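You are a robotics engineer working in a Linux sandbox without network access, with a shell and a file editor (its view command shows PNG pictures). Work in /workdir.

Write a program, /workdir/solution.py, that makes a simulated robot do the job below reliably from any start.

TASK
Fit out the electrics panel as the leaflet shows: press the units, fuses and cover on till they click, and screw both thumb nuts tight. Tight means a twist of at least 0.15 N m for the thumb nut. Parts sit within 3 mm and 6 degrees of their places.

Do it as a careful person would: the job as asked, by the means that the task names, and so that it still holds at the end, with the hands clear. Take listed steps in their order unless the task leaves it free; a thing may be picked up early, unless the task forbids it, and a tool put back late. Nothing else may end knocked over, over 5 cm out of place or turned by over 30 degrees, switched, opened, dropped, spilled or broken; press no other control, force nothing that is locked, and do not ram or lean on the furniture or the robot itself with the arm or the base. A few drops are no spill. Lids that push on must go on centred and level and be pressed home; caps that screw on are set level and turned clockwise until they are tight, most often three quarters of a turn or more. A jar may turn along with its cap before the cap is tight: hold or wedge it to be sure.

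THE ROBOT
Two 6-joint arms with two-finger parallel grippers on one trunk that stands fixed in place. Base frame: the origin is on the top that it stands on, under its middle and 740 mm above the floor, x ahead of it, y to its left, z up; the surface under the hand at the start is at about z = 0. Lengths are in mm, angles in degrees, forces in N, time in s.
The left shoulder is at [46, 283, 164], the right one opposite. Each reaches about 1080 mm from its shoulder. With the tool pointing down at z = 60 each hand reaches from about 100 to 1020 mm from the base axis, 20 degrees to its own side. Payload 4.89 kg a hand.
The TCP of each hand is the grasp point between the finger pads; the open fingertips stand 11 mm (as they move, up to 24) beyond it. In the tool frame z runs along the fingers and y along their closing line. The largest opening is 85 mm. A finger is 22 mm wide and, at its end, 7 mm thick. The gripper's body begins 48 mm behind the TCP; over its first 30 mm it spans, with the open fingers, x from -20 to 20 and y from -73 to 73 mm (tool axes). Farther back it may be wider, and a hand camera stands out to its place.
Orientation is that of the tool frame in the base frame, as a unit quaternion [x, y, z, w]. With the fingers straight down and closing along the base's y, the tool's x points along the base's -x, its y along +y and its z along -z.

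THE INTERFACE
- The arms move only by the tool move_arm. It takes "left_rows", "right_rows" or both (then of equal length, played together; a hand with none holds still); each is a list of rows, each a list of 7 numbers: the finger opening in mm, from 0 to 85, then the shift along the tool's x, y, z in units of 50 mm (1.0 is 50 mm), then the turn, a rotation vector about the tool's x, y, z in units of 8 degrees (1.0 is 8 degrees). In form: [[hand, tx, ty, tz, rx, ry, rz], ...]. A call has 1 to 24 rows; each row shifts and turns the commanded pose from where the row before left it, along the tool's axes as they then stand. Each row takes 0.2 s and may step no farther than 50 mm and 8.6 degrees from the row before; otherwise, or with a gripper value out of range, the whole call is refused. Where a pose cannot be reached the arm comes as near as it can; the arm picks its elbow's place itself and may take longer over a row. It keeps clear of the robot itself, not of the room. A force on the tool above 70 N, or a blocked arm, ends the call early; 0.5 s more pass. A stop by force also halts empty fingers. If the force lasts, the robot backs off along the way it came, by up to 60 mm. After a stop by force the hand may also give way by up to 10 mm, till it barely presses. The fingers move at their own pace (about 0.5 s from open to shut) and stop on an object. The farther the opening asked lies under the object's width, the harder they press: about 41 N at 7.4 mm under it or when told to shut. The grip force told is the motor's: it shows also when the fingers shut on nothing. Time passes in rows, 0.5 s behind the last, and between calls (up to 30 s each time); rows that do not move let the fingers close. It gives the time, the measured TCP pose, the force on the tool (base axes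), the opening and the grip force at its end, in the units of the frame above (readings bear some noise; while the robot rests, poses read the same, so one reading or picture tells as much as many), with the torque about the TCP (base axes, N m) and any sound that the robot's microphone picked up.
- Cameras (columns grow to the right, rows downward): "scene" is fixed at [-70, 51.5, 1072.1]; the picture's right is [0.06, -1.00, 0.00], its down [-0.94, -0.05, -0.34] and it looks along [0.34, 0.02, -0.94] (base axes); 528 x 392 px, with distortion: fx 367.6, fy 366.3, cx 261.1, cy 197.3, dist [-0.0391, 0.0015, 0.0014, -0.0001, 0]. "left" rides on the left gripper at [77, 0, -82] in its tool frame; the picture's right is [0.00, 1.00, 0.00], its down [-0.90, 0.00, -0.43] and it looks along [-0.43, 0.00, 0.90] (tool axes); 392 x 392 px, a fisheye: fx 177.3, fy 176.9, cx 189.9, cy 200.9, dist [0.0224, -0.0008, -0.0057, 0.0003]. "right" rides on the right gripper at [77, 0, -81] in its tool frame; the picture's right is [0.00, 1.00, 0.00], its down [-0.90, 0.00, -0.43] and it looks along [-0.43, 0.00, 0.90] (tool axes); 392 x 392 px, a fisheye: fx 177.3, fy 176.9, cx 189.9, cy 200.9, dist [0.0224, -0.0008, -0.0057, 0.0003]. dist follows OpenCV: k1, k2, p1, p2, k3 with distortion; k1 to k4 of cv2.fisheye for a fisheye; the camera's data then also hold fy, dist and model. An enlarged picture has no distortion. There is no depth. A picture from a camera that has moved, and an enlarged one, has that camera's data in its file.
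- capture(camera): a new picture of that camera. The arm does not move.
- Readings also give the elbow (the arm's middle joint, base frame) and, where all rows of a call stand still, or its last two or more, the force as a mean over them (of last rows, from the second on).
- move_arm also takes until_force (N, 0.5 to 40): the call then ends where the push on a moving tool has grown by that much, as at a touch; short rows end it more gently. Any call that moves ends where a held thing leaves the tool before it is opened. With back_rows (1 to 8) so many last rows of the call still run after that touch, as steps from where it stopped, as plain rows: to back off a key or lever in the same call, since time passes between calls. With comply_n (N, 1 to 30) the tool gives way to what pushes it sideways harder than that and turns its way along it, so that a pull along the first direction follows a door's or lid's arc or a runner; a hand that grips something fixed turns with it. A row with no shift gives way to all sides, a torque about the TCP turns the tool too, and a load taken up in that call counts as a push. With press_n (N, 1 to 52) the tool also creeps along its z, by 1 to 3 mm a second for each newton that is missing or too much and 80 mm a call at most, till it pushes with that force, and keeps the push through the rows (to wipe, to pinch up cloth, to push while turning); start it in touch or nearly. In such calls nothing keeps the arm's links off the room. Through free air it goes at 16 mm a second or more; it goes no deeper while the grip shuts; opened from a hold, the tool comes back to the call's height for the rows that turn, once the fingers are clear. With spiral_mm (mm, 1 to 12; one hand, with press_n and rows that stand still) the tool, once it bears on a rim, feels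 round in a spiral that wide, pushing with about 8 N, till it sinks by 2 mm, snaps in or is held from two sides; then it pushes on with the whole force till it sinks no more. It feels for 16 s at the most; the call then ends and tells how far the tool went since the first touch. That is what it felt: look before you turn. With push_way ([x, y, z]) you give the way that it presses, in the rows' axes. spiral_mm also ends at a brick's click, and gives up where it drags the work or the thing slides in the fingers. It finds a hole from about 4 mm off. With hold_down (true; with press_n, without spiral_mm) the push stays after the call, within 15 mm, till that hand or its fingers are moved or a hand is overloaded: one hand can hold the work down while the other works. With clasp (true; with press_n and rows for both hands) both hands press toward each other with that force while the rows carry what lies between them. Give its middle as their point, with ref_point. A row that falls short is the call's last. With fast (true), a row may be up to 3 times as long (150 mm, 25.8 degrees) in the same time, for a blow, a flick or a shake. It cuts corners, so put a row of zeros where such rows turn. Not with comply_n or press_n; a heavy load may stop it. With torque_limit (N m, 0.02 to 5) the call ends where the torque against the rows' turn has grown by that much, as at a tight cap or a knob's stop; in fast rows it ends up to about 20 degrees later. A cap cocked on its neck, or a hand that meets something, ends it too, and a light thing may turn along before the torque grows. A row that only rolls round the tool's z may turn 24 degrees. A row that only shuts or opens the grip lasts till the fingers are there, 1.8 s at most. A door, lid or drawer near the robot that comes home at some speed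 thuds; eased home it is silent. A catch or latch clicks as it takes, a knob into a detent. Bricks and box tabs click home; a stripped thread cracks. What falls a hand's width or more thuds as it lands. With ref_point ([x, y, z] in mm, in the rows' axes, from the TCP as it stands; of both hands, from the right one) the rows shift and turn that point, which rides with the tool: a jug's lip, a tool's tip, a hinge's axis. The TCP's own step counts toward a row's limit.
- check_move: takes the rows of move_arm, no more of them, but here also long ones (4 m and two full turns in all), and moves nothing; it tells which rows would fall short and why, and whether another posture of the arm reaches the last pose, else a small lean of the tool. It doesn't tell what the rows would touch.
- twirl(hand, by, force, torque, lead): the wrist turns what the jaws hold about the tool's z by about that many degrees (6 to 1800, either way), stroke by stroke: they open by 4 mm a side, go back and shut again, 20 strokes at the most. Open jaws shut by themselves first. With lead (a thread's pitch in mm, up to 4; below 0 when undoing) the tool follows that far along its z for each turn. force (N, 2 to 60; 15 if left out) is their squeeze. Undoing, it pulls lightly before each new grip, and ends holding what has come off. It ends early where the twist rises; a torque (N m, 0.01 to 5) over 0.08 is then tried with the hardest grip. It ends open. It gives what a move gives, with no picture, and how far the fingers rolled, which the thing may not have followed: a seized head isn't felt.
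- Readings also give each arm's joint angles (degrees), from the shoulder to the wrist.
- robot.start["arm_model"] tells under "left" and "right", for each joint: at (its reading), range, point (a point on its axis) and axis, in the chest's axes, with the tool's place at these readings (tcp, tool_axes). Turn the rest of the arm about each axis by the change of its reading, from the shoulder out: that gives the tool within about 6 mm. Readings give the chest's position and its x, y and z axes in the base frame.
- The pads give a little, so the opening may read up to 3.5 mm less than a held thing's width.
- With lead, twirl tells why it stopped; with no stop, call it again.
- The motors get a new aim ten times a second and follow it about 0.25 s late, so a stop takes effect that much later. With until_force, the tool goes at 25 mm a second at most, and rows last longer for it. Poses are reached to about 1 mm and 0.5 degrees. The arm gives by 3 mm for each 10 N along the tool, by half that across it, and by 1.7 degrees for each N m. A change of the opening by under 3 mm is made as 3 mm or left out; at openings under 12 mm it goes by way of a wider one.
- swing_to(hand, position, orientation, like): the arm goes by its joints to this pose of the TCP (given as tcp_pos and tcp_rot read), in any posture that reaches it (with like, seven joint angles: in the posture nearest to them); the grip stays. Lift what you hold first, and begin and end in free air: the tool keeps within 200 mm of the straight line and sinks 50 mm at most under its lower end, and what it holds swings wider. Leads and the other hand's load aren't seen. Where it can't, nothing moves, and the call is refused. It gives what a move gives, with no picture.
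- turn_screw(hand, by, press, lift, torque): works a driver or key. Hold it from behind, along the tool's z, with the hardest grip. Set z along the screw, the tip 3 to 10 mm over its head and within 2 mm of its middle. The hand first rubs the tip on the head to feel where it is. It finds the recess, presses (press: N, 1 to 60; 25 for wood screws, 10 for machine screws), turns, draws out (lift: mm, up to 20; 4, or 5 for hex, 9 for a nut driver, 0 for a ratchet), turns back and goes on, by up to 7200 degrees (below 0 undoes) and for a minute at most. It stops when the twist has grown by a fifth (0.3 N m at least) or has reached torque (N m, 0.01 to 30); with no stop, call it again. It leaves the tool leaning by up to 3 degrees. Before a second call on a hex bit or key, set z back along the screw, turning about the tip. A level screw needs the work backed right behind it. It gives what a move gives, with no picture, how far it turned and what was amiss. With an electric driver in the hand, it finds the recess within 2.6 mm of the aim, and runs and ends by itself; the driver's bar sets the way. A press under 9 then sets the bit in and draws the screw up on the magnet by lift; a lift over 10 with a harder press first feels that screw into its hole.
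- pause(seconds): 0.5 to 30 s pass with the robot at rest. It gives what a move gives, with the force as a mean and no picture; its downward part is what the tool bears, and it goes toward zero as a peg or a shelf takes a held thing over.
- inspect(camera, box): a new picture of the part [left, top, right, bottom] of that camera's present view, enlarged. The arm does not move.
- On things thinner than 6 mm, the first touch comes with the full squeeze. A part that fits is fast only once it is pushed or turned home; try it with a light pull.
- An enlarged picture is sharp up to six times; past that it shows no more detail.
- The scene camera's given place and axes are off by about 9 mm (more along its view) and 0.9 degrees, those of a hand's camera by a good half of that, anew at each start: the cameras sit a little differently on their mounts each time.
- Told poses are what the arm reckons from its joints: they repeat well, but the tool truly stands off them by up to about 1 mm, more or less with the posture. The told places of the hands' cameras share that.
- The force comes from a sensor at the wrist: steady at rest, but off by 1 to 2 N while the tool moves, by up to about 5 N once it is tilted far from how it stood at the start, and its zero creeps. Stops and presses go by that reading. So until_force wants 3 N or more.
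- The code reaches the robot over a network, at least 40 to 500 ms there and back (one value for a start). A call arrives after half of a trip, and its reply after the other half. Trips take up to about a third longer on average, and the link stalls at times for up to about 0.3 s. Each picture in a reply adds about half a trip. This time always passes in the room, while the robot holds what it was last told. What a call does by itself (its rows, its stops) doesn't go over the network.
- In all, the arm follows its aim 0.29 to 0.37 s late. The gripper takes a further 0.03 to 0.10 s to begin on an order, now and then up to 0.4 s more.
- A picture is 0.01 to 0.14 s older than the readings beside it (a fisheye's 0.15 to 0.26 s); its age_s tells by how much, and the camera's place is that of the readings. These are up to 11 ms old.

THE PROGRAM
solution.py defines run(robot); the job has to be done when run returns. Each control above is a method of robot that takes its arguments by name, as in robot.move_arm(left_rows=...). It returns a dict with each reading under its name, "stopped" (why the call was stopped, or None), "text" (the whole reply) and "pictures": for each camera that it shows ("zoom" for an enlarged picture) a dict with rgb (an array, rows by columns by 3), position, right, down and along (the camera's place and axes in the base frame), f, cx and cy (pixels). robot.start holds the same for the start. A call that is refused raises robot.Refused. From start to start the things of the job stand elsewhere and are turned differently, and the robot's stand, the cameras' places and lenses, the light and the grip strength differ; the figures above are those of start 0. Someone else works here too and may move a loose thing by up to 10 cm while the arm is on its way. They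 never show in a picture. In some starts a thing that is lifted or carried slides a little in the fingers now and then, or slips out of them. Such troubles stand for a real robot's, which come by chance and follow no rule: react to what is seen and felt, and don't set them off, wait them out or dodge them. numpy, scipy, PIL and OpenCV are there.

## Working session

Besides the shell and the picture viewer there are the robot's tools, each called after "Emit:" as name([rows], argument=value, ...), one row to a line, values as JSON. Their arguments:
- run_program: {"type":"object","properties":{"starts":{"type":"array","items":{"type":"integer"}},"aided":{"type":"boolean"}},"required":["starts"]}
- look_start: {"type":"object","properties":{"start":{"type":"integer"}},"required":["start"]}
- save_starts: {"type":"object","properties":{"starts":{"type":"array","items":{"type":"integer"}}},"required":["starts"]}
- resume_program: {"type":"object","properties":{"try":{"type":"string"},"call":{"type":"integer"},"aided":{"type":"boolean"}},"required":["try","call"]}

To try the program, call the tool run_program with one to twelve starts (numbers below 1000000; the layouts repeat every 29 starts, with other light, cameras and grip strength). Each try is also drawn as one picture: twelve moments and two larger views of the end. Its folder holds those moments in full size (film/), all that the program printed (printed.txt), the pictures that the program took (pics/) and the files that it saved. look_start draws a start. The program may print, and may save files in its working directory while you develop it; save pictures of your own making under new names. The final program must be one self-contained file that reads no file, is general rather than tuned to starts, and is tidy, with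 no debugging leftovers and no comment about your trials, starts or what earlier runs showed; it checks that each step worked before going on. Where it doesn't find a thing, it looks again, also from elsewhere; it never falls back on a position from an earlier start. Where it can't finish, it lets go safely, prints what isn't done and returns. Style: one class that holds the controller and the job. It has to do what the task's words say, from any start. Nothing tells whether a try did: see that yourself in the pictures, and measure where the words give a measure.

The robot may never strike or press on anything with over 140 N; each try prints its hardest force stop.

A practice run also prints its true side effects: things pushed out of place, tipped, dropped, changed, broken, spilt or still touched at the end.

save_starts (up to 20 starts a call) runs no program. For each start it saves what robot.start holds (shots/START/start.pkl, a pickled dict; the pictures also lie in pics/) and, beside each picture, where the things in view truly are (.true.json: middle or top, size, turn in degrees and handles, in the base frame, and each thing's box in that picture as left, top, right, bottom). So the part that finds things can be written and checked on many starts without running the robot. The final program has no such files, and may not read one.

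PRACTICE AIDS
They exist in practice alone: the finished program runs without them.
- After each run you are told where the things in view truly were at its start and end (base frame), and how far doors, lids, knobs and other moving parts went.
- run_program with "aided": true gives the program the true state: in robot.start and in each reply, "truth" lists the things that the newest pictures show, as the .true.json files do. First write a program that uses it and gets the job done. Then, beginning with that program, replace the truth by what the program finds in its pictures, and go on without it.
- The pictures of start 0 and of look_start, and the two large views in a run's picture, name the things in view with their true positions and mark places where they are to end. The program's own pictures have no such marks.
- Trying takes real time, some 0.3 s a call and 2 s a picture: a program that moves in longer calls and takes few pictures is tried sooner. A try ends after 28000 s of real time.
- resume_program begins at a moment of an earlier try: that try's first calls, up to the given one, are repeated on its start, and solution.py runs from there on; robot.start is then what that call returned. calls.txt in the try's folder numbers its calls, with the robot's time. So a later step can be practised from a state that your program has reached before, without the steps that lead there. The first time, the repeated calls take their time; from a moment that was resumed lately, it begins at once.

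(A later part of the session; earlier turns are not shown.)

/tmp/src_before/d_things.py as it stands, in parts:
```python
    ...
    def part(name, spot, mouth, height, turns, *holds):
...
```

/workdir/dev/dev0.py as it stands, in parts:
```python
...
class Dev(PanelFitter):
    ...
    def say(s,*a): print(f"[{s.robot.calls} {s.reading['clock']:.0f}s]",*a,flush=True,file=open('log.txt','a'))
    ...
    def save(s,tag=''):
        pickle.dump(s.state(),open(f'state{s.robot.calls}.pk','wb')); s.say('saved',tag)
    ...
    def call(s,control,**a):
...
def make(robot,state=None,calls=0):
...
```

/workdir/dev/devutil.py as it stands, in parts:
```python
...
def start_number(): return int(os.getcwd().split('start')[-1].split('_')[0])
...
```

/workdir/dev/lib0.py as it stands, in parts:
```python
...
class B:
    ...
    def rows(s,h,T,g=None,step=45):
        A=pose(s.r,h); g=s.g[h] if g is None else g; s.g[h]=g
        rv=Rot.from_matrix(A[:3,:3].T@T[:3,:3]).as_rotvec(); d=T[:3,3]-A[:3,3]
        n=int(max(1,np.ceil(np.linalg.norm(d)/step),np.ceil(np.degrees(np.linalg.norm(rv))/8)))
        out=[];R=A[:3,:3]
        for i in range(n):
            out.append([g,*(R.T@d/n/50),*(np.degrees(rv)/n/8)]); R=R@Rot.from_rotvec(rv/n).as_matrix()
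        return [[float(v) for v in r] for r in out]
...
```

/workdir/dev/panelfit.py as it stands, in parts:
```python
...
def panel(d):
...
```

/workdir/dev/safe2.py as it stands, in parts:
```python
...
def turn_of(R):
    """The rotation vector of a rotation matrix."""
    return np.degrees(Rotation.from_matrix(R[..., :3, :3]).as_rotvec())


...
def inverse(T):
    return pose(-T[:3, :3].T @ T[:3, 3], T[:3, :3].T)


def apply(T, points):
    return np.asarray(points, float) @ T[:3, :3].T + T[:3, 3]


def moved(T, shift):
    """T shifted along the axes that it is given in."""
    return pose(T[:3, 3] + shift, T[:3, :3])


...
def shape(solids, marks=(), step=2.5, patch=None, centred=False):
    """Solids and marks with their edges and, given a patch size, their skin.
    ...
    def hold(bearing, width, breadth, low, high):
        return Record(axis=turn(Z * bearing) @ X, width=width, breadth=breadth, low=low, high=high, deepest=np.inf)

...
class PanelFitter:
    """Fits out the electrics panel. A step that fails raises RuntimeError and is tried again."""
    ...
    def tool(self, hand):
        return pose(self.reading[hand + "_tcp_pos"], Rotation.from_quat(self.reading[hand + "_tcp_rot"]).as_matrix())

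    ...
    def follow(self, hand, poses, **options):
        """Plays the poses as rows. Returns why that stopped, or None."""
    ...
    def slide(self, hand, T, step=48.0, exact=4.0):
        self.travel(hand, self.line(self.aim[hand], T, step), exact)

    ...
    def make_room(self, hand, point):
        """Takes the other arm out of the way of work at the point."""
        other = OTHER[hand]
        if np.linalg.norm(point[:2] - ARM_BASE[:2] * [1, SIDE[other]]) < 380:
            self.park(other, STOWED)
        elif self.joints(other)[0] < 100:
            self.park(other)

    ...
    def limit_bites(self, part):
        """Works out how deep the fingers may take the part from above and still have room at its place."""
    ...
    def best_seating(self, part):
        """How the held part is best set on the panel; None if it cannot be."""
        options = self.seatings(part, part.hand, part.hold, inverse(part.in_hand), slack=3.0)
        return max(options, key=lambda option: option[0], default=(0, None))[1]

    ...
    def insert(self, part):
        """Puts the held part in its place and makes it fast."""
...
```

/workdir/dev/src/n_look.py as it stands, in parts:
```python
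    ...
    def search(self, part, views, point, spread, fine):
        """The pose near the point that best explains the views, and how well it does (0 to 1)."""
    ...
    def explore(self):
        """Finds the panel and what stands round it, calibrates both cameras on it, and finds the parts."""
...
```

```bash
cd /workdir; ls runs/062_start101/ | grep -c jpg; grep -n "^67[5-9]\|^ *67[5-9]" runs/062_start101/calls.txt | cut -c1-330; python - <<'EOF'
import cv2,numpy as np
a=cv2.imread('/workdir/runs/062_start101/v084_exam.jpg'); b=cv2.imread('/workdir/runs/062_start101/v082_held.jpg')
cv2.imwrite('/tmp/a.png',np.hstack([cv2.resize(b,(400,400)),cv2.resize(a,(a.shape[1]*400//a.shape[0],400))]))
EOF
sed -n 1,18p dev/src/p_fit.py; sed -n 1,234p dev/src/m_move.py | grep -n "def " ; sed -n 150,179p dev/src/p_fit.py
```

```text
95
675:675 1316.1 s inspect
676:676 1322.3 s move_arm
677:677 1324.7 s move_arm
678:678 1326.1 s move_arm
679:679 1327.8 s move_arm

    # ------------------------------------------------------------------------
    # Fitting parts
    # ------------------------------------------------------------------------

    def bring(self, part):
        """Brings the held part just over its place. Returns the pose at which it will sit."""
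        hand, panel, seat = part.hand, self.panel[part.hand], self.best_seating(part)
        if seat is None:
            raise RuntimeError("it cannot be fitted as it is held")
        self.make_room(hand, (panel @ seat)[:3, 3])
        T = panel @ seat @ inverse(part.in_hand)
        over = part.depth + 6
        self.go(hand, moved(T, Z * (over + (110 if part.name == "battery" else 30))))
        self.slide(hand, moved(T, Z * over), step=15, exact=1.9)
        self.measure_held(part)
        return self.measure_panel(part, seat) @ seat

6:    def __init__(self, robot):
25:    def tool(self, hand):
28:    def joints(self, hand):
31:    def opening(self, hand):
34:    def force(self, hand):
37:    def call(self, control, **arguments):
45:    def take_aim(self, hand):
50:    def follow(self, hand, poses, **options):
64:    def line(self, A, B, step=48.0):
69:    def travel(self, hand, poses, exact):
84:    def slide(self, hand, T, step=48.0, exact=4.0):
87:    def rest(self, hand, rows=2):
90:    def grip(self, hand, opening):
95:    def feel(self, hand, T, force=4.0, step=2.0):
103:    def obstacles(self, but=None, near=None):
108:    def solids_of(self, parts):
113:    def screens(self, part, point):
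118:    def load_balls(self, hand):
124:    def room(self, hand, joints, balls, solids, other=None):
137:    def route(self, hand, goal):
143:        def clear(joints, wanted):
151:        def leg(a, b):
182:    def go(self, hand, T, opening=None, exact=4.0):
200:    def park(self, hand, joints=RESTING):
204:    def make_room(self, hand, point):
216:    def look(self, hand, point, radius):
226:    def arms_in_view(self, hand, joints):
231:    def camera_at(self, hand, position, yaw):
        self.slide(hand, backed(self.tool(hand), rise), step=15)

    def put_down(self, part):
        """Lays the held part on a free spot, where it can be taken afresh."""
        hand, grasp, solids = part.hand, inverse(part.in_hand), self.obstacles()
        faces = [Z, -Z, *(way for hold in holds_of(part, part.hold.axis, 2) for way in (hold.axis, -hold.axis))]
        under = max(faces, key=lambda way: way @ grasp[:3, 2])
        under = under if angle_between(under, grasp[:3, 2]) < 45 else grasp[:3, 2]
        level = frame((0, 0, 0), under, np.roll(under, 1) + 0.1)
        floors, others = self.floors(solids, BOARD_TOP + 1)
        best = (-np.inf, None)
        for _ in range(400):
            place = apply(self.panel[hand], self.random.uniform((-230, -330, 0), (130, 330, 0)))
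            ring = heights(place + np.c_[outline(8) * (part.radius + 22), np.zeros(8)], floors)
            worth = self.spot_worth(part, place + Z * ring[0], solids) - np.ptp(ring)
            if worth > best[0] and place[0] > 150:
                P = pointing_down(place, self.random.uniform(0, 360)) @ inverse(level)
                P = moved(P, Z * (ring[0] - apply(P, part.shape.hull)[:, 2].min()))
                room = separation(part.shape.solids + placed(gripper(part.hold.width + 10), grasp), P[None], others)[0]
                worth += self.arm_worth(hand, [P @ grasp, moved(P @ grasp, 60 * Z)], solids) + min(room - 25, 0) / 15
                if worth > best[0] and room > 8:
                    best = (worth, P @ grasp)
        if best[1] is None:
            raise RuntimeError("there is no room to put it down")
        T = best[1]
        self.make_room(hand, T[:3, 3])
        self.go(hand, moved(T, 45 * Z))
        self.slide(hand, moved(T, 18 * Z), step=15)
        self.feel(hand, moved(T, -4 * Z), 4, 1.5)
        self.let_go(part)
```

View /tmp/a.png

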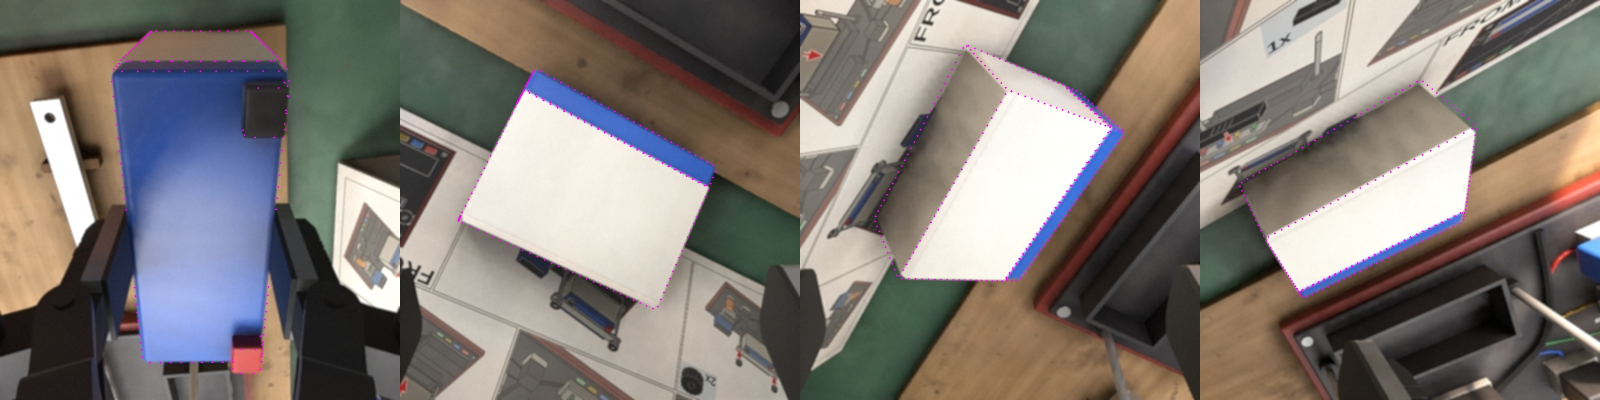

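```bash
cd /workdir/dev; cat stub_drop.py; cat stub.py; sed -n 37,215p src/m_move.py
```

```text
import sys; sys.path.insert(0,'/workdir/dev')
from dev0 import *
def run(robot):
    j=make(robot); j.drop_rate=0.22; j.dice=np.random.default_rng(start_number()); j.patience=40
    try: j.do_job()
    except SystemExit as e: print(e)
import sys; sys.path.insert(0,'/workdir/dev')
from dev0 import *
def run(robot):
    try: make(robot).do_job()
    except SystemExit as e: print(e)
    def call(self, control, **arguments):
        try:
            self.reading = getattr(self.robot, control)(**arguments)
        except self.robot.Refused as refusal:
            raise RuntimeError(f"{control} was refused: {refusal}") from refusal
        self.clicked |= any(sound in str(self.reading.get("heard")) for sound in ("snap", "click"))
        return self.reading

    def take_aim(self, hand):
        """After a call that ended by feel, the aim is where the tool would spring to without its load."""
        T = self.tool(hand)
        self.aim[hand] = moved(T, -T[:3, :3] @ (self.force(hand) @ T[:3, :3] * [0.15, 0.15, 0.3]))

    def follow(self, hand, poses, **options):
        """Plays the poses as rows. Returns why that stopped, or None."""
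        for first in range(0, len(poses), 24):
            some = poses[first:first + 24]
            steps = [inverse(A) @ B for A, B in zip([self.aim[hand]] + some, some)]
            rows = [np.r_[self.jaws[hand], step[:3, 3] / 50, turn_of(step) / 8].tolist() for step in steps]
            stopped = self.call("move_arm", **{hand + "_rows": rows}, **options)["stopped"]
            self.aim[hand] = some[-1]
            if stopped or "press_n" in options:
                self.take_aim(hand)
            if stopped:
                return stopped
        return None

    def line(self, A, B, step=48.0):
        change = difference(B, A)
        count = int(max(np.linalg.norm(change[:3]) / step, np.linalg.norm(change[3:]) / min(8.0, step / 3))) + 1
        return [nudged(A, change * (i + 1) / count) for i in range(count)]

    def travel(self, hand, poses, exact):
        """Moves through free air. If it has to be exact, what is left over at the end is made up for."""
        goal = poses[-1]
        for _ in range(3):
            stopped = self.follow(hand, poses + [goal] * (exact < 2))
            if stopped:
                raise RuntimeError(f"the {hand} hand was stopped: {stopped}")
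            miss = difference(goal, self.tool(hand))
            if max(np.linalg.norm(miss[:3]), np.linalg.norm(miss[3:])) <= exact:
                return
            self.aim[hand] = self.tool(hand)
            poses = self.line(self.aim[hand], goal)
        if np.linalg.norm(miss[:3]) > exact + 4:
            raise RuntimeError(f"the {hand} hand falls short")

    def slide(self, hand, T, step=48.0, exact=4.0):
        self.travel(hand, self.line(self.aim[hand], T, step), exact)

    def rest(self, hand, rows=2):
        self.follow(hand, [self.aim[hand]] * rows)

    def grip(self, hand, opening):
        self.jaws[hand] = float(np.clip(opening, 0, 85))
        self.rest(hand, 1)
        return self.opening(hand)

    def feel(self, hand, T, force=4.0, step=2.0):
        """Goes toward T till it touches something. Tells whether it did."""
        return self.follow(hand, self.line(self.aim[hand], T, step), until_force=force) is not None

    # ------------------------------------------------------------------------
    # Keeping clear of things
    # ------------------------------------------------------------------------

    def obstacles(self, but=None, near=None):
        """The solids of all that is known, or of what is near (a point, a distance)."""
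        solids = sum(self.fixtures.values(), []) + self.solids_of(part for part in self.parts if part is not but)
        return [s for s in solids if near is None or gaps(near[0], [s]) < near[1]]

    def solids_of(self, parts):
        """The solids of those parts that are known to lie somewhere."""
        return [s for part in parts if part.pose is not None and not part.hand
                for s in placed(part.shape.solids, part.pose)]

    def screens(self, part, point):
        """What may hide the part's edges near the point. Floors are taken a little lower, as it may rest on them."""
        floors, others = self.floors(self.obstacles(but=part, near=(point, 200)))
        return placed(floors, pose(-2 * Z)) + others

    def load_balls(self, hand):
        balls, part = hand_balls(self.opening(hand)), self.held[hand]
        if part:
            balls = np.vstack([balls, np.c_[apply(part.in_hand, part.balls[:, :3]), part.balls[:, 3]]])
        return balls

    def room(self, hand, joints, balls, solids, other=None):
        """For rows of joint angles: the least gap from the arm and the balls on its tool to the solids,
        to itself and to the other arm."""
        middles, radii = arm_balls(hand, joints, balls)
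        least = (gaps(middles[:, FIXED_BALLS:], solids) - radii[FIXED_BALLS:]).min(1)
        pairs = [(slice(WRIST_BALLS, None), middles[:, :TRUNK_BALLS], radii[:TRUNK_BALLS])]
        if other is not None:
            pairs.append((slice(None), *arm_balls(OTHER[hand], other, self.load_balls(OTHER[hand]))))
        for mine, theirs, their_radii in pairs:
            apart = np.linalg.norm(middles[:, mine, None] - theirs[:, None], axis=-1)
            least = np.minimum(least, (apart - radii[mine, None] - their_radii).min((1, 2)))
        return least

    def route(self, hand, goal):
        """Joint angles along a clear way to the goal that keeps above all loose things; None if none is found."""
        ends = np.array([self.joints(hand), goal])
        around = self.load_balls(hand), self.obstacles(), self.joints(OTHER[hand])
        rooms, tools = self.room(hand, ends, *around), arm_links(hand, ends)[0]

        def clear(joints, wanted):
            places = arm_links(hand, joints)[0][:, :3, 3]
            away = places[:, None] - tools[:, :3, 3]
            margin = (rooms - 2 + np.linalg.norm(away, axis=2) * wanted / 180).min(1).clip(None, wanted)
            high = (places[:, 2] > TRAVEL_HEIGHT - 15) | (np.linalg.norm(away[..., :2], axis=2).min(1) < 15)
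            steady = wrist_reach(joints) > min(LEAST_REACH, wrist_reach(ends[0])) - 5
            return high & steady & (self.room(hand, joints, *around) >= margin)

        def leg(a, b):
            return np.linspace(a, b, int(np.abs((b - a) * JOINT_SWING).max() / 12) + 2)

        raised = [solve_arm(hand, moved(T, Z * (height - T[2, 3])))
                  for T in tools for height in (TRAVEL_HEIGHT, 190, 250, 330, 450) if height > T[2, 3]]
        upright = [np.r_[bearing, STOWED[1:]] for bearing in (*ends[:, 0], RESTING[0])]
        known = np.array([*ends, *(q for q in raised if q is not None), *upright, RESTING])
        for count, wanted in ((0, 20), (200, 20), (300, 10)):
            shares = self.random.uniform(-0.3, 1.3, (count, 1)).clip(0, 1)
            detours = self.random.normal(0, 35, (count, 6)) * self.random.random((count, 1))
            extra = ends[0] + shares * (ends[1] - ends[0]) + detours
            nodes = np.vstack([known, extra.clip(*JOINT_RANGE.T)])
            nodes = np.vstack([ends, nodes[2:][clear(nodes, wanted)[2:]]])
            lengths = np.linalg.norm((nodes[:, None] - nodes) * JOINT_SWING, axis=2) + 40
            checked = set()
            while len(checked) < 400:
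                before = dijkstra(lengths, indices=1, return_predecessors=True)[1]
                path = [0]
                while path[-1] not in (1, -9999):
                    path.append(before[path[-1]])
                if path[-1] != 1:
                    break
                for a, b in set(zip(path, path[1:])) - checked:
                    checked.add((a, b))
                    way = leg(nodes[a], nodes[b])
                    if not all(clear(some, wanted).all() for some in (way[len(way) // 8 // 2::len(way) // 8 + 1], way)):
                        lengths[a, b] = lengths[b, a] = np.inf
                if np.isfinite(lengths[path[:-1], path[1:]]).all():
                    return np.vstack([leg(nodes[a], nodes[b]) for a, b in zip(path, path[1:])])
        return None

    def go(self, hand, T, opening=None, exact=4.0):
        """Takes the tool to T by a clear way. The fingers narrow before it, or widen after it."""
        if opening is not None and opening < self.jaws[hand]:
            self.grip(hand, opening)
        goal = solve_arm(hand, T)
        way = None if goal is None else self.route(hand, goal)
        if way is None:
            raise RuntimeError(f"there is no clear way for the {hand} hand")
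        poses, last = [], self.aim[hand]
        tools = list(arm_links(hand, way)[0][:-1]) + [T]
        for here, ahead in zip(tools, tools[1:]):
            if len(self.line(last, ahead)) > 1:
                poses += self.line(last, here)
                last = here
        self.travel(hand, poses + self.line(last, T), exact)
        if opening not in (None, self.jaws[hand]):
            self.grip(hand, opening)

    def park(self, hand, joints=RESTING):
        if np.abs(self.joints(hand) - joints).max() > 3:
            self.go(hand, arm_links(hand, joints)[0][0])

    def make_room(self, hand, point):
        """Takes the other arm out of the way of work at the point."""
        other = OTHER[hand]
        if np.linalg.norm(point[:2] - ARM_BASE[:2] * [1, SIDE[other]]) < 380:
            self.park(other, STOWED)
        elif self.joints(other)[0] < 100:
            self.park(other)

    # ------------------------------------------------------------------------
    # Pictures
    # ------------------------------------------------------------------------
```

```bash
cd /workdir; python - <<'EOF'
import glob,re,collections
C=collections.Counter(); N=0; seen=set(); rows=[]
for d in sorted(glob.glob('runs/0*_start*')):
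    try: L=open(d+'/log.txt').read().split('\n')
    except: continue
    if not any('----- battery' in l for l in L) or not any('----- ignition' in l for l in L) or any('DROP' in l for l in L): continue
    N+=1; cur=None; k=0
    for l in L:
        m=re.search('----- (.*)',l)
        if m: cur=m[1]
        if 'STOP stopped' in l and 'left the tool' in l:
            C[cur]+=1; rows.append((d[5:],cur,re.search(r"\[('.*)\]$",l) and re.search(r"\[('[^\[]*)\]$",l)[1].replace("'",'')))
print(N,C)
for r in rows: print(*r)
EOF
grep -h "close_on\|held battery" runs/062_start276/log.txt | tail -9 | cut -c1-150
```

```text
38 Counter({'clamp bar': 3, 'flasher': 3, 'battery': 2, 'ignition unit': 2, 'yellow fuse': 2, 'green fuse': 1, 'relay': 1})
028_start3 green fuse take, close_on, grip, rest
037_start0 battery insert, bring, go, travel
043_start2 clamp bar insert, bring, slide, travel
043_start7 ignition unit insert, bring, go, travel
052_start7 relay insert, bring, go, travel
053_start49 ignition unit insert, bring, go, travel
053_start49 flasher pick, take, slide, travel
053_start49 clamp bar pick, take, slide, travel
053_start52 flasher insert, bring, slide, travel
053_start52 clamp bar insert, bring, go, travel
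062_start101 battery insert, bring, slide, travel
062_start241 yellow fuse advance, put_down, go, travel
062_start294 flasher advance, hand_over, go, travel
062_start294 yellow fuse advance, hand_over, go, travel
[580 1068s] close_on off [-0.2  0.5 -1.4 -0.   0.  -0. ] F [0.2 0.3 2. ] M [0.0, 0.04, 0.01] op 32.5 ['the force on the tool changed by as much as was
[596 1092s] close_on off [ 0.5  1.4 -1.6  0.2  0.1  0.5] F [-2.  -0.9  1.1] M [0.03, -0.33, -0.16] op 18.0 []
[634 1167s] close_on off [ 0.4  0.5  0.2  0.2  0.5 -0.2] F [0.7 0.5 1. ] M [-0.07, 0.12, 0.01] op 49.3 []
[672 1232s] close_on off [ 0.8 -1.   0.5  0.  -0.1 -0.1] F [0.4 0.5 0.7] M [-0.04, 0.06, 0.0] op 60.1 []
[677 1237s] held battery left b0.55 [-0.9  0.3 -0.8] [-0.2  0.4 -0. ] err [-0.3 -0.6 -0.9] tilt 0.4/0 v86
[681 1244s] held battery left b0.60 [ 0.   0.  -0.3] [-0.1  0.1 -0. ] err [ 0.1 -0.5 -0.3] tilt 0.1/0 v87
[707 1287s] close_on off [ 0.4  1.8  0.3  0.1  0.  -0. ] F [ 0.5 -0.2  1.4] M [0.04, 0.08, 0.01] op 32.5 []
[748 1366s] close_on off [-1.  -0.4 -0.4 -0.4  0.2 -0.3] F [ 0.5 -0.5 -0.5] M [0.09, 0.05, 0.02] op 37.2 []
[789 1538s] close_on off [ 0.5 -0.8  1.2 -0.2  0.1  0.3] F [ 0.5 -0.6  0.1] M [0.1, 0.04, 0.02] op 37.2 []
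```

```bash
cd /workdir/dev; cat > stub_bat.py <<'EOF'
import sys; sys.path.insert(0,'/workdir/dev')
from dev0 import *
import dev0
class Bat(Dev):
    left=4
    def bring(s,part):
        if part.name!=s.target or not s.left: return Dev.bring(s,part)
        s.left-=1; hand=part.hand; seat=s.best_seating(part); s.make_room(hand,(s.panel[hand]@seat)[:3,3]); T=s.panel[hand]@seat@inverse(part.in_hand)
        poses=[]; s.travel=lambda h,p,e:(poses.extend(p),s.aim.__setitem__(h,p[-1])); A=s.aim[hand]
        try: s.go(hand,moved(T,Z*(part.depth+6+(110 if part.name=='battery' else 30)))); s.slide(hand,moved(T,Z*(part.depth+6)),step=15)
        finally: del s.travel; s.aim[hand]=A
        k=int(len(poses)*s.dice.uniform(.15,.95)); poses=poses[:k+2]
        if len(poses)>12: s.follow(hand,poses[:-12]); poses=poses[-12:]
        steps=[inverse(a)@b for a,b in zip([s.aim[hand]]+poses,poses)]; rows=[np.r_[s.jaws[hand],q[:3,3]/50,turn_of(q)/8].tolist() for q in steps]
        for r in rows[-2:]: r[0]=min(85,part.hold.width+22)
        PanelFitter.call(s,'move_arm',**{hand+'_rows':rows+[[rows[-1][0]]+[0]*6]*2+[[s.jaws[hand]]+[0]*6]*2}); s.aim[hand]=s.tool(hand)
        s.say('STOP DROP',part.name,apply(inverse(s.panel[hand]),s.tool(hand)[:3,3]).round()); raise RuntimeError('injected')
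def run(robot):
    j=make(robot); j.__class__=Bat; j.dice=np.random.default_rng(start_number()); j.patience=40; j.target='battery'
    for p in j.parts: j.limit_bites(p)
    j.explore(); j.save(); print('fitted',j.fit(j.parts[9]) or j.parts[9].snags<5 and j.fit(j.parts[9]),'drops',4-j.left)
EOF
cp stub_bat.py ../solution.py
```

```text
(no output)
```

Emit:
run_program(starts=[1,4,8,14,20,27], aided=true)

```text
start 1: the program ran to its end; ended at 1217 s after 639 calls; force stops 0; side effects: none; picture: runs/063_start1/film.png
truly, at the start (base frame, mm): bike battery middle [476.0, 347.0, 58.0], turned -16.0 degrees; battery clamp bar middle [348.0, 317.0, 26.0], turned -90.0 degrees; thumb nut middle [174.0, 57.0, 7.0], turned 81.0 degrees; thumb nut middle [234.0, 170.0, 19.0], turned -23.0 degrees; red blade fuse middle [276.0, 411.0, 15.0], turned 130.0 degrees; blue blade fuse middle [174.0, 229.0, 3.0], turned -9.0 degrees; yellow blade fuse middle [226.0, 130.0, 15.0], turned -115.0 degrees; green blade fuse middle [136.0, 317.0, 3.0], turned 159.0 degrees; fuse cover middle [203.0, -144.0, 25.0], turned -9.0 degrees; ignition unit middle [398.0, -176.0, 38.0], turned -81.0 degrees; finned regulator middle [494.0, -256.0, 25.0], turned 171.0 degrees; starter relay middle [332.0, -212.0, 26.0], turned 151.0 degrees; flasher can middle [328.0, -307.0, 27.0], turned 39.0 degrees; electrics leaflet middle [627.0, 58.0, 133.0], turned -91.0 degrees; electrics panel middle [363.0, 55.0, 76.0], turned -90.0 degrees; electrics board middle [343.0, 55.0, 11.0], turned -90.0 degrees
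truly, at the end (base frame, mm): bike battery middle [508.0, 174.0, 39.0], turned 180.0 degrees; battery clamp bar middle [348.0, 317.0, 26.0], turned -90.0 degrees; thumb nut middle [174.0, 57.0, 7.0], turned 81.0 degrees; thumb nut middle [234.0, 170.0, 19.0], turned -23.0 degrees; red blade fuse middle [276.0, 411.0, 15.0], turned 130.0 degrees; blue blade fuse middle [174.0, 229.0, 3.0], turned -9.0 degrees; yellow blade fuse middle [226.0, 130.0, 15.0], turned -115.0 degrees; green blade fuse middle [136.0, 317.0, 3.0], turned 159.0 degrees; fuse cover middle [203.0, -144.0, 25.0], turned -9.0 degrees; ignition unit middle [398.0, -176.0, 38.0], turned -81.0 degrees; finned regulator middle [494.0, -256.0, 25.0], turned 171.0 degrees; starter relay middle [332.0, -212.0, 26.0], turned 159.0 degrees; flasher can middle [327.0, -305.0, 27.0], turned 123.0 degrees; electrics leaflet middle [654.0, 54.0, 133.0], turned -90.0 degrees; electrics panel middle [363.0, 55.0, 76.0], turned -90.0 degrees; electrics board middle [343.0, 55.0, 11.0], turned -90.0 degrees
battery: injected
battery: it was not made out from close by
battery: it was not made out from close by
battery: it was not made out from close by
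battery: it was not made out from close by
battery: it is nowhere to be seen
battery: it is nowhere to be seen
battery: it is nowhere to be seen
battery: it is nowhere to be seen
fitted False drops 1

start 4: the program ran to its end; ended at 560 s after 277 calls; force stops 0; side effects: none; picture: runs/063_start4/film.png
truly, at the start (base frame, mm): bike battery middle [441.0, 261.0, 58.0], turned 146.0 degrees; battery clamp bar middle [348.0, 217.0, 26.0], turned -90.0 degrees; thumb nut middle [205.0, 125.0, 19.0], turned -116.0 degrees; thumb nut middle [128.0, 186.0, 7.0], turned -16.0 degrees; red blade fuse middle [243.0, 59.0, 15.0], turned -40.0 degrees; blue blade fuse middle [217.0, -33.0, 15.0], turned 9.0 degrees; yellow blade fuse middle [310.0, 353.0, 3.0], turned -126.0 degrees; green blade fuse middle [131.0, 221.0, 3.0], turned -107.0 degrees; fuse cover middle [233.0, -310.0, 25.0], turned -90.0 degrees; ignition unit middle [485.0, -291.0, 24.0], turned 172.0 degrees; finned regulator middle [516.0, -389.0, 20.0], turned -12.0 degrees; starter relay middle [348.0, -307.0, 26.0], turned 71.0 degrees; flasher can middle [377.0, -451.0, 22.0], turned -76.0 degrees; electrics leaflet middle [626.0, -37.0, 133.0], turned -92.0 degrees; electrics panel middle [363.0, -45.0, 76.0], turned -90.0 degrees; blue work shirt middle [374.0, 490.0, 48.0], its own corners (two of the hem, then the upper outer ends) [[365.0, 584.0, 8.0], [393.0, 480.0, 6.0], [243.0, 569.0, 16.0], [434.0, 560.0, 5.0]], the middle of its top edge [341.0, 379.0, 8.0], 12% lying open
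truly, at the end (base frame, mm): bike battery middle [413.0, 9.0, 78.0], turned -90.0 degrees; battery clamp bar middle [348.0, 217.0, 26.0], turned -90.0 degrees; thumb nut middle [205.0, 125.0, 19.0], turned -116.0 degrees; thumb nut middle [128.0, 186.0, 7.0], turned -16.0 degrees; red blade fuse middle [243.0, 59.0, 15.0], turned -40.0 degrees; blue blade fuse middle [217.0, -33.0, 15.0], turned 9.0 degrees; yellow blade fuse middle [310.0, 353.0, 3.0], turned -126.0 degrees; green blade fuse middle [131.0, 221.0, 3.0], turned -107.0 degrees; fuse cover middle [233.0, -310.0, 25.0], turned -90.0 degrees; ignition unit middle [485.0, -291.0, 24.0], turned 172.0 degrees; finned regulator middle [517.0, -389.0, 20.0], turned -11.0 degrees; starter relay middle [348.0, -307.0, 26.0], turned 72.0 degrees; flasher can middle [377.0, -451.0, 22.0], turned -76.0 degrees; electrics panel middle [363.0, -45.0, 76.0], turned -90.0 degrees; electrics board middle [343.0, -45.0, 11.0], turned -90.0 degrees; electrics leaflet middle [626.0, -37.0, 133.0], turned -92.0 degrees
battery: injected
battery: injected
battery: injected
battery: injected
fitted True drops 4

start 8: the program ran to its end; ended at 2231 s after 1081 calls; force stops 0; side effects: none; picture: runs/063_start8/film.png
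truly, at the start (base frame, mm): bike battery middle [467.0, 304.0, 58.0], turned 23.0 degrees; battery clamp bar middle [348.0, 217.0, 26.0], turned -90.0 degrees; thumb nut middle [295.0, 342.0, 7.0], turned 169.0 degrees; thumb nut middle [165.0, 250.0, 7.0], turned 95.0 degrees; red blade fuse middle [178.0, -57.0, 3.0], turned -67.0 degrees; blue blade fuse middle [138.0, 247.0, 3.0], turned -76.0 degrees; yellow blade fuse middle [255.0, 319.0, 15.0], turned 98.0 degrees; green blade fuse middle [270.0, 197.0, 15.0], turned 140.0 degrees; fuse cover middle [233.0, -310.0, 25.0], turned -90.0 degrees; ignition unit middle [465.0, -304.0, 38.0], turned -46.0 degrees; finned regulator middle [433.0, -415.0, 25.0], turned 139.0 degrees; starter relay middle [343.0, -270.0, 32.0], turned -90.0 degrees; flasher can middle [389.0, -316.0, 27.0], turned 49.0 degrees; electrics leaflet middle [620.0, -29.0, 133.0], turned -91.0 degrees; electrics panel middle [363.0, -45.0, 76.0], turned -90.0 degrees; electrics board middle [343.0, -45.0, 11.0], turned -90.0 degrees
truly, at the end (base frame, mm): bike battery middle [539.0, 12.0, 47.0], turned -91.0 degrees; battery clamp bar middle [348.0, 217.0, 26.0], turned -90.0 degrees; thumb nut middle [295.0, 342.0, 7.0], turned 169.0 degrees; thumb nut middle [165.0, 250.0, 7.0], turned 95.0 degrees; red blade fuse middle [178.0, -57.0, 3.0], turned -67.0 degrees; blue blade fuse middle [138.0, 247.0, 3.0], turned -76.0 degrees; yellow blade fuse middle [255.0, 319.0, 15.0], turned 98.0 degrees; green blade fuse middle [270.0, 197.0, 15.0], turned 140.0 degrees; fuse cover middle [233.0, -310.0, 25.0], turned -90.0 degrees; ignition unit middle [465.0, -304.0, 38.0], turned -46.0 degrees; finned regulator middle [433.0,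 -415.0, 25.0], turned 139.0 degrees; starter relay middle [343.0, -270.0, 32.0], turned -90.0 degrees; flasher can middle [389.0, -316.0, 27.0], turned 49.0 degrees; electrics panel middle [363.0, -45.0, 76.0], turned -90.0 degrees; electrics board middle [343.0, -45.0, 11.0], turned -90.0 degrees; blue work shirt middle [364.0, 497.0, 48.0], its own corners (two of the hem, then the upper outer ends) [[355.0, 591.0, 8.0], [384.0, 487.0, 6.0], [233.0, 575.0, 16.0], [424.0, 567.0, 5.0]], the middle of its top edge [333.0, 385.0, 8.0], 12% lying open
battery: injected
battery: injected
battery: injected
battery: it is nowhere to be seen
battery: it is nowhere to be seen
battery: it is nowhere to be seen
battery: it is nowhere to be seen
battery: it is nowhere to be seen
battery: it is nowhere to be seen
battery: it is nowhere to be seen
battery: it is nowhere to be seen
battery: it is nowhere to be seen
battery: it is nowhere to be seen
battery: it is nowhere to be seen
battery: it is nowhere to be seen
battery: it is nowhere to be seen
fitted False drops 3

start 14: the program ran to its end; ended at 517 s after 259 calls; force stops 0; side effects: el battery was dropped, not set down; picture: runs/063_start14/film.png
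truly, at the start (base frame, mm): bike battery middle [441.0, 276.0, 58.0], turned 84.0 degrees; battery clamp bar middle [348.0, 217.0, 26.0], turned -90.0 degrees; thumb nut middle [217.0, 69.0, 19.0], turned 28.0 degrees; thumb nut middle [204.0, 335.0, 10.0], turned 19.0 degrees; red blade fuse middle [142.0, 293.0, 3.0], turned -151.0 degrees; blue blade fuse middle [158.0, 368.0, 3.0], turned 75.0 degrees; yellow blade fuse middle [221.0, -131.0, 15.0], turned 39.0 degrees; green blade fuse middle [131.0, 49.0, 3.0], turned 118.0 degrees; fuse cover middle [128.0, -201.0, 13.0], turned -54.0 degrees; ignition unit middle [481.0, -312.0, 24.0], turned 166.0 degrees; finned regulator middle [357.0, -435.0, 18.0], turned 170.0 degrees; starter relay middle [368.0, -302.0, 26.0], turned 7.0 degrees; flasher can middle [374.0, -368.0, 27.0], turned -103.0 degrees; electrics leaflet middle [633.0, 13.0, 133.0], turned -90.0 degrees; electrics panel middle [363.0, -45.0, 76.0], turned -90.0 degrees; electrics board middle [343.0, -45.0, 11.0], turned -90.0 degrees
truly, at the end (base frame, mm): bike battery middle [412.0, 9.0, 78.0], turned 90.0 degrees; battery clamp bar middle [348.0, 217.0, 26.0], turned -90.0 degrees; thumb nut middle [217.0, 69.0, 19.0], turned 28.0 degrees; thumb nut middle [204.0, 335.0, 10.0], turned 19.0 degrees; red blade fuse middle [142.0, 293.0, 3.0], turned -151.0 degrees; blue blade fuse middle [158.0, 368.0, 3.0], turned 75.0 degrees; yellow blade fuse middle [222.0, -131.0, 15.0], turned 39.0 degrees; green blade fuse middle [131.0, 49.0, 3.0], turned 118.0 degrees; fuse cover middle [128.0, -201.0, 13.0], turned -54.0 degrees; ignition unit middle [481.0, -312.0, 24.0], turned 166.0 degrees; finned regulator middle [357.0, -435.0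, 18.0], turned 171.0 degrees; starter relay middle [368.0, -302.0, 26.0], turned 4.0 degrees; flasher can middle [372.0, -368.0, 27.0], turned 175.0 degrees; electrics panel middle [363.0, -45.0, 76.0], turned -90.0 degrees; electrics board middle [343.0, -45.0, 11.0], turned -90.0 degrees; electrics leaflet middle [633.0, 13.0, 133.0], turned -90.0 degrees
battery: injected
battery: injected
battery: injected
battery: injected
fitted True drops 4

start 20: the program ran to its end; ended at 1100 s after 452 calls; force stops 0; side effects: el battery was dropped, not set down; picture: runs/063_start20/film.png
truly, at the start (base frame, mm): bike battery middle [423.0, 237.0, 58.0], turned 56.0 degrees; battery clamp bar middle [348.0, 217.0, 26.0], turned -90.0 degrees; thumb nut middle [253.0, 138.0, 19.0], turned -43.0 degrees; thumb nut middle [219.0, -27.0, 19.0], turned -100.0 degrees; red blade fuse middle [128.0, 263.0, 3.0], turned 133.0 degrees; blue blade fuse middle [178.0, -45.0, 3.0], turned -71.0 degrees; yellow blade fuse middle [157.0, 298.0, 3.0], turned 95.0 degrees; green blade fuse middle [212.0, 97.0, 15.0], turned 162.0 degrees; fuse cover middle [124.0, -209.0, 13.0], turned 35.0 degrees; ignition unit middle [468.0, -316.0, 24.0], turned 75.0 degrees; finned regulator middle [394.0, -327.0, 25.0], turned -73.0 degrees; starter relay middle [388.0, -256.0, 26.0], turned 31.0 degrees; flasher can middle [342.0, -475.0, 15.0], turned -54.0 degrees; electrics leaflet middle [628.0, -74.0, 133.0], turned -89.0 degrees; electrics panel middle [363.0, -45.0, 76.0], turned -90.0 degrees; electrics board middle [343.0, -45.0, 11.0], turned -90.0 degrees
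truly, at the end (base frame, mm): bike battery middle [297.0, 118.0, 54.0], turned -91.0 degrees; battery clamp bar middle [385.0, 223.0, 16.0], turned -93.0 degrees; thumb nut middle [243.0, 126.0, 19.0], turned -44.0 degrees; thumb nut middle [219.0, -27.0, 19.0], turned -100.0 degrees; red blade fuse middle [128.0, 263.0, 3.0], turned 133.0 degrees; blue blade fuse middle [178.0, -45.0, 3.0], turned -71.0 degrees; yellow blade fuse middle [157.0, 298.0, 3.0], turned 95.0 degrees; green blade fuse middle [213.0, 97.0, 15.0], turned 162.0 degrees; fuse cover middle [124.0, -209.0, 13.0], turned 35.0 degrees; ignition unit middle [468.0, -316.0, 24.0], turned 75.0 degrees; finned regulator middle [394.0, -327.0, 25.0], turned -73.0 degrees; starter relay middle [388.0, -256.0, 26.0], turned 34.0 degrees; flasher can middle [342.0, -475.0, 15.0], turned -54.0 degrees; electrics panel middle [363.0, -45.0, 76.0], turned -90.0 degrees; electrics board middle [343.0, -45.0, 11.0], turned -90.0 degrees; electrics leaflet middle [628.0, -74.0, 133.0], turned -89.0 degrees
battery: injected
battery: injected
battery: injected
battery: no way was found to grasp it
battery: no way was found to grasp it
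battery: no way was found to grasp it
fitted False drops 3

start 27: the program ran to its end; ended at 354 s after 182 calls; force stops 0; side effects: none; picture: runs/063_start27/film.png
truly, at the start (base frame, mm): bike battery middle [490.0, 267.0, 58.0], turned 48.0 degrees; battery clamp bar middle [348.0, 217.0, 26.0], turned -90.0 degrees; thumb nut middle [192.0, 80.0, 19.0], turned -116.0 degrees; thumb nut middle [137.0, 269.0, 7.0], turned -167.0 degrees; red blade fuse middle [178.0, -1.0, 3.0], turned 65.0 degrees; yellow blade fuse middle [176.0, 118.0, 3.0], turned -91.0 degrees; green blade fuse middle [225.0, 316.0, 15.0], turned 94.0 degrees; fuse cover middle [154.0, -206.0, 19.0], turned -115.0 degrees; ignition unit middle [513.0, -316.0, 20.0], turned 90.0 degrees; finned regulator middle [438.0, -365.0, 35.0], turned -90.0 degrees; starter relay middle [343.0, -229.0, 26.0], turned -26.0 degrees; flasher can middle [337.0, -546.0, 15.0], turned -108.0 degrees; electrics leaflet middle [624.0, -49.0, 133.0], turned -91.0 degrees; electrics panel middle [363.0, -45.0, 76.0], turned -90.0 degrees; electrics board middle [343.0, -45.0, 11.0], turned -90.0 degrees; blue work shirt middle [491.0, 477.0, 48.0], its own corners (two of the hem, then the upper outer ends) [[489.0, 572.0, 8.0], [509.0, 465.0, 6.0], [366.0, 566.0, 16.0], [555.0, 542.0, 5.0]], the middle of its top edge [450.0, 369.0, 8.0], 12% lying open
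truly, at the end (base frame, mm): bike battery middle [429.0, 10.0, 76.0], turned 90.0 degrees; battery clamp bar middle [348.0, 217.0, 26.0], turned -90.0 degrees; thumb nut middle [192.0, 80.0, 19.0], turned -116.0 degrees; thumb nut middle [137.0, 269.0, 7.0], turned -167.0 degrees; red blade fuse middle [178.0, -1.0, 3.0], turned 65.0 degrees; blue blade fuse middle [109.0, -15.0, 3.0], turned 164.0 degrees; yellow blade fuse middle [176.0, 118.0, 3.0], turned -91.0 degrees; green blade fuse middle [225.0, 316.0, 15.0], turned 94.0 degrees; fuse cover middle [154.0, -206.0, 19.0], turned -115.0 degrees; ignition unit middle [513.0, -316.0, 20.0], turned 90.0 degrees; finned regulator middle [438.0, -365.0, 35.0], turned -90.0 degrees; starter relay middle [343.0, -229.0, 26.0], turned -30.0 degrees; flasher can middle [337.0, -546.0, 15.0], turned -108.0 degrees; electrics panel middle [363.0, -45.0, 76.0], turned -90.0 degrees; electrics board middle [343.0, -45.0, 11.0], turned -90.0 degrees; electrics leaflet middle [624.0, -49.0, 133.0], turned -91.0 degrees
battery: injected
battery: no way was found to grasp it
battery: no way was found to grasp it
battery: no way was found to grasp it
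battery: no way was found to grasp it
battery: no way was found to grasp it
battery: no way was found to grasp it
battery: no way was found to grasp it
fitted False drops 1
```

```bash
cd /workdir; for s in 1 4 8 14 20 27; do echo == $s; grep "DROP\|exam\|drag \|raise \|plan \|TROUBLE" runs/063_start$s/log.txt | grep -v injected | sed 's/TROUBLE RuntimeError//; s/battery //' | awk '{k=$3; if(k=="STOP"){n=0}; n++; if(n<6) print}' | cut -c1-120; done; python - <<'EOF'
import cv2,numpy as np,glob
rows=[]
for s in (1,8,20,27):
    f=sorted(glob.glob(f'/workdir/runs/063_start{s}/v*_exam.jpg'))[-1]; a=cv2.imread(f); a=cv2.resize(a,(a.shape[1]*300//a.shape[0],300))[:,:900]; rows.append(np.pad(a,((0,0),(0,900-a.shape[1]),(0,0))))
cv2.imwrite('/tmp/a.png',np.vstack([np.hstack(rows[:2]),np.hstack(rows[2:])]))
EOF
```

```text
== 1
[72 123s] exam left q0.96 [476. 347.  58.] err [ 0.5 -0.4 -0. ] tilt 0.0/0 v1
[75 127s] plan left True -0.2 46 [ 0.  0. 41.] [ -0.   0. -10.] 236
[87 144s] STOP DROP [ 53.  62. 259.]
[108 179s] exam left q0.61 [499.  17.  42.] err [0.3 0.2 1.2] tilt 95.2/95 v5
[108 179s] drag left [496.5   8.6  92.9] [-2.4  0.3 -9.7] [ -0.4 330.    0.    0.    0.    0. ]
[127 221s] exam left q0.57 [500.  25.  41.] err [-0.2 -0.6  0.3] tilt 93.5/94 v6
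[127 221s] ('it was not made out from close by') | advance examine 
== 4
[76 145s] exam clamp bar left q1.11 [347. 218.  27.] err [-0.6  0.5  1.5] tilt 1.5/0 v1
[76 145s] exam left q0.99 [440. 261.  59.] err [-0.7  0.3  0.5] tilt 0.2/0 v2
[81 162s] plan left True -0.21 46 [ 0.  0. 41.] [ -0.  -0. -10.] 225
[93 185s] STOP DROP [ 51.  54. 160.]
[115 229s] exam left q0.84 [415.  11.  79.] err [1.3 1.  1. ] tilt 3.8/0 v7
[119 243s] plan left True -0.51 46 [ 0.  0. 41.] [  0.6   0.3 -10. ] 370
[130 263s] STOP DROP [ 49.  57. 186.]
[153 309s] exam left q0.94 [413.  15.  99.] err [-0.2  0.2  0.8] tilt 73.7/74 v12
[157 323s] plan left False -1.75 46 [  0. -58.  14.] [  0.  -0. -10.] 387
[188 392s] STOP DROP [ 50.  55. 175.]
[211 441s] exam left q0.89 [412.   8.  80.] err [-0.5 -1.9  2. ] tilt 1.1/0 v20
[214 446s] plan left True -0.23 46 [ 0.   0.  47.6] [  0.   -0.2 -10. ] 370
[225 463s] STOP DROP [ 51.  53. 209.]
[247 509s] exam left q1.12 [411.   8. 100.] err [-0.2  0.4  0.4] tilt 0.0/0 v25
[250 515s] plan left True -0.39 46 [ 0.  0. 41.] [ -0.   0. -10.] 355
== 8
[72 146s] exam left q1.00 [468. 305.  57.] err [ 0.8  0.7 -0.8] tilt 0.2/0 v1
[75 151s] plan left True -0.24 46 [ 0.  0. 41.] [  0.   0. -10.] 255
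[87 172s] STOP DROP [101. 147. 274.]
[107 210s] exam left q0.95 [473. 135.  57.] err [ 0.9  0.6 -0.7] tilt 0.3/0 v5
[110 216s] plan left True -0.5 46 [ 0.   0.  47.6] [ -0.  -0. -10.] 315
[122 238s] STOP DROP [ 51.  55. 154.]
[144 289s] exam left q0.83 [416.   8.  78.] err [ 2.5 -2.1  0.5] tilt 4.3/0 v10
[148 304s] plan left True -0.27 46 [ 0.  0. 41.] [  0.6  -0.4 -10. ] 383
[159 322s] STOP DROP [ 49.  55. 229.]
[261 492s] ('it is nowhere to be seen') | advance find_again 
[290 567s] ('it is nowhere to be seen') | advance find_again 
[377 745s] ('it is nowhere to be seen') | advance find_again 
[462 920s] ('it is nowhere to be seen') | advance find_again 
== 14
[75 153s] exam left q0.96 [442. 276.  58.] err [ 0.7 -0.4  0.4] tilt 0.3/0 v1
[78 157s] plan left True -0.23 46 [ 0.  0. 41.] [  0.  -0. -10.] 248
[90 180s] STOP DROP [ 51.  54. 230.]
[114 226s] exam left q0.90 [414.   8.  79.] err [-0.3 -1.9  1.4] tilt 1.2/0 v6
[117 230s] plan left True -0.55 46 [ 0.   0.  47.6] [ -0.   -0.2 -10. ] 372
[129 250s] STOP DROP [ 52.  54. 235.]
[150 289s] exam left q1.07 [369.   1.  97.] err [ 0.3 -0.7  0.7] tilt 24.7/25 v11
[153 297s] plan left True -0.78 46 [ 0.   0.  47.6] [ 4.2 -0.1 -9.1] 310
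[166 326s] STOP DROP [  5.   2. 288.]
[189 373s] exam right q0.97 [353. -99.  90.] err [ 1.  -0.6  0.1] tilt 17.0/18 v16
[192 378s] plan right True -0.82 46 [ 0.   0.  47.6] [-0.6  2.9 -9.6] 219
[204 401s] STOP DROP [ 50.  56. 209.]
[231 456s] exam left q0.91 [413.   9.  79.] err [ 0.3 -1.4  0.9] tilt 0.9/0 v21
[234 460s] plan left True -0.18 46 [ 0.   0.  47.6] [ -0.   -0.2 -10. ] 373
== 20
[76 149s] exam clamp bar left q0.93 [349. 217.  28.] err [0.7 0.3 1.6] tilt 176.7/0 v1
[76 149s] exam left q1.01 [423. 238.  58.] err [0.5 0.6 0.3] tilt 0.1/0 v2
[80 161s] plan left True -0.17 46 [ 0.  0. 41.] [ -0.   0. -10.] 248
[92 183s] STOP DROP [ 75. 184. 303.]
[112 220s] exam left q0.98 [424. 169.  58.] err [0.4 0.3 0.2] tilt 0.4/0 v6
[115 226s] plan left True -0.44 46 [ 0.  0. 41.] [ -0.   -0.1 -10. ] 255
[127 249s] STOP DROP [  6. 181. 524.]
[157 308s] exam thumb nut left q0.48 [253. 140.  24.] err [3.2 1.3 3.5] tilt 96.7/9 v10
[157 308s] exam left q0.75 [264. 190.  45.] err [0.6 0.2 0.3] tilt 82.2/83 v11
[157 308s] drag left [277.  194.   92.7] [  0.   0. -10.] [ 16.9 -10.7   0.    0.    0.    0. ]
[179 364s] exam thumb nut left q0.49 [252. 140.  14.] err [ 1.5  1.3 -6. ] tilt 160.5/8 v12
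[285 628s] STOP DROP [ 23.  94. 264.]
[305 666s] exam left q0.72 [304. 122.  55.] err [0.2 1.1 1.1] tilt 90.2/91 v23
[305 666s] drag left [309.9 122.8 107.6] [  0.   0. -10.] [-18.    8.7   0.    0.    0.    0. ]
[323 718s] exam left q0.73 [304. 122.  55.] err [0.7 0.5 1. ] tilt 91.1/92 v24
[323 718s] drag left [317.8 121.1 107.7] [  0.   0. -10.] [-51.3  31.1   0.   -0.   -0.  -45. ]
== 27
[73 128s] exam left q0.89 [491. 268.  57.] err [ 1.4  1.  -0.7] tilt 0.4/0 v1
[76 132s] plan left True -0.24 46 [ 0.   0.  45.7] [ -0.    0.1 -10. ] 300
[88 150s] STOP DROP [ 51.  56. 219.]
[117 198s] exam left q0.96 [431.  11.  77.] err [1.5 0.8 0.9] tilt 65.9/68 v6
[117 198s] ('no way was found to grasp it') | advance pick plan_drag 
[130 226s] exam left q0.97 [431.  11.  77.] err [1.5 0.8 1. ] tilt 65.6/68 v8
[130 226s] ('no way was found to grasp it') | advance pick plan_drag 
```

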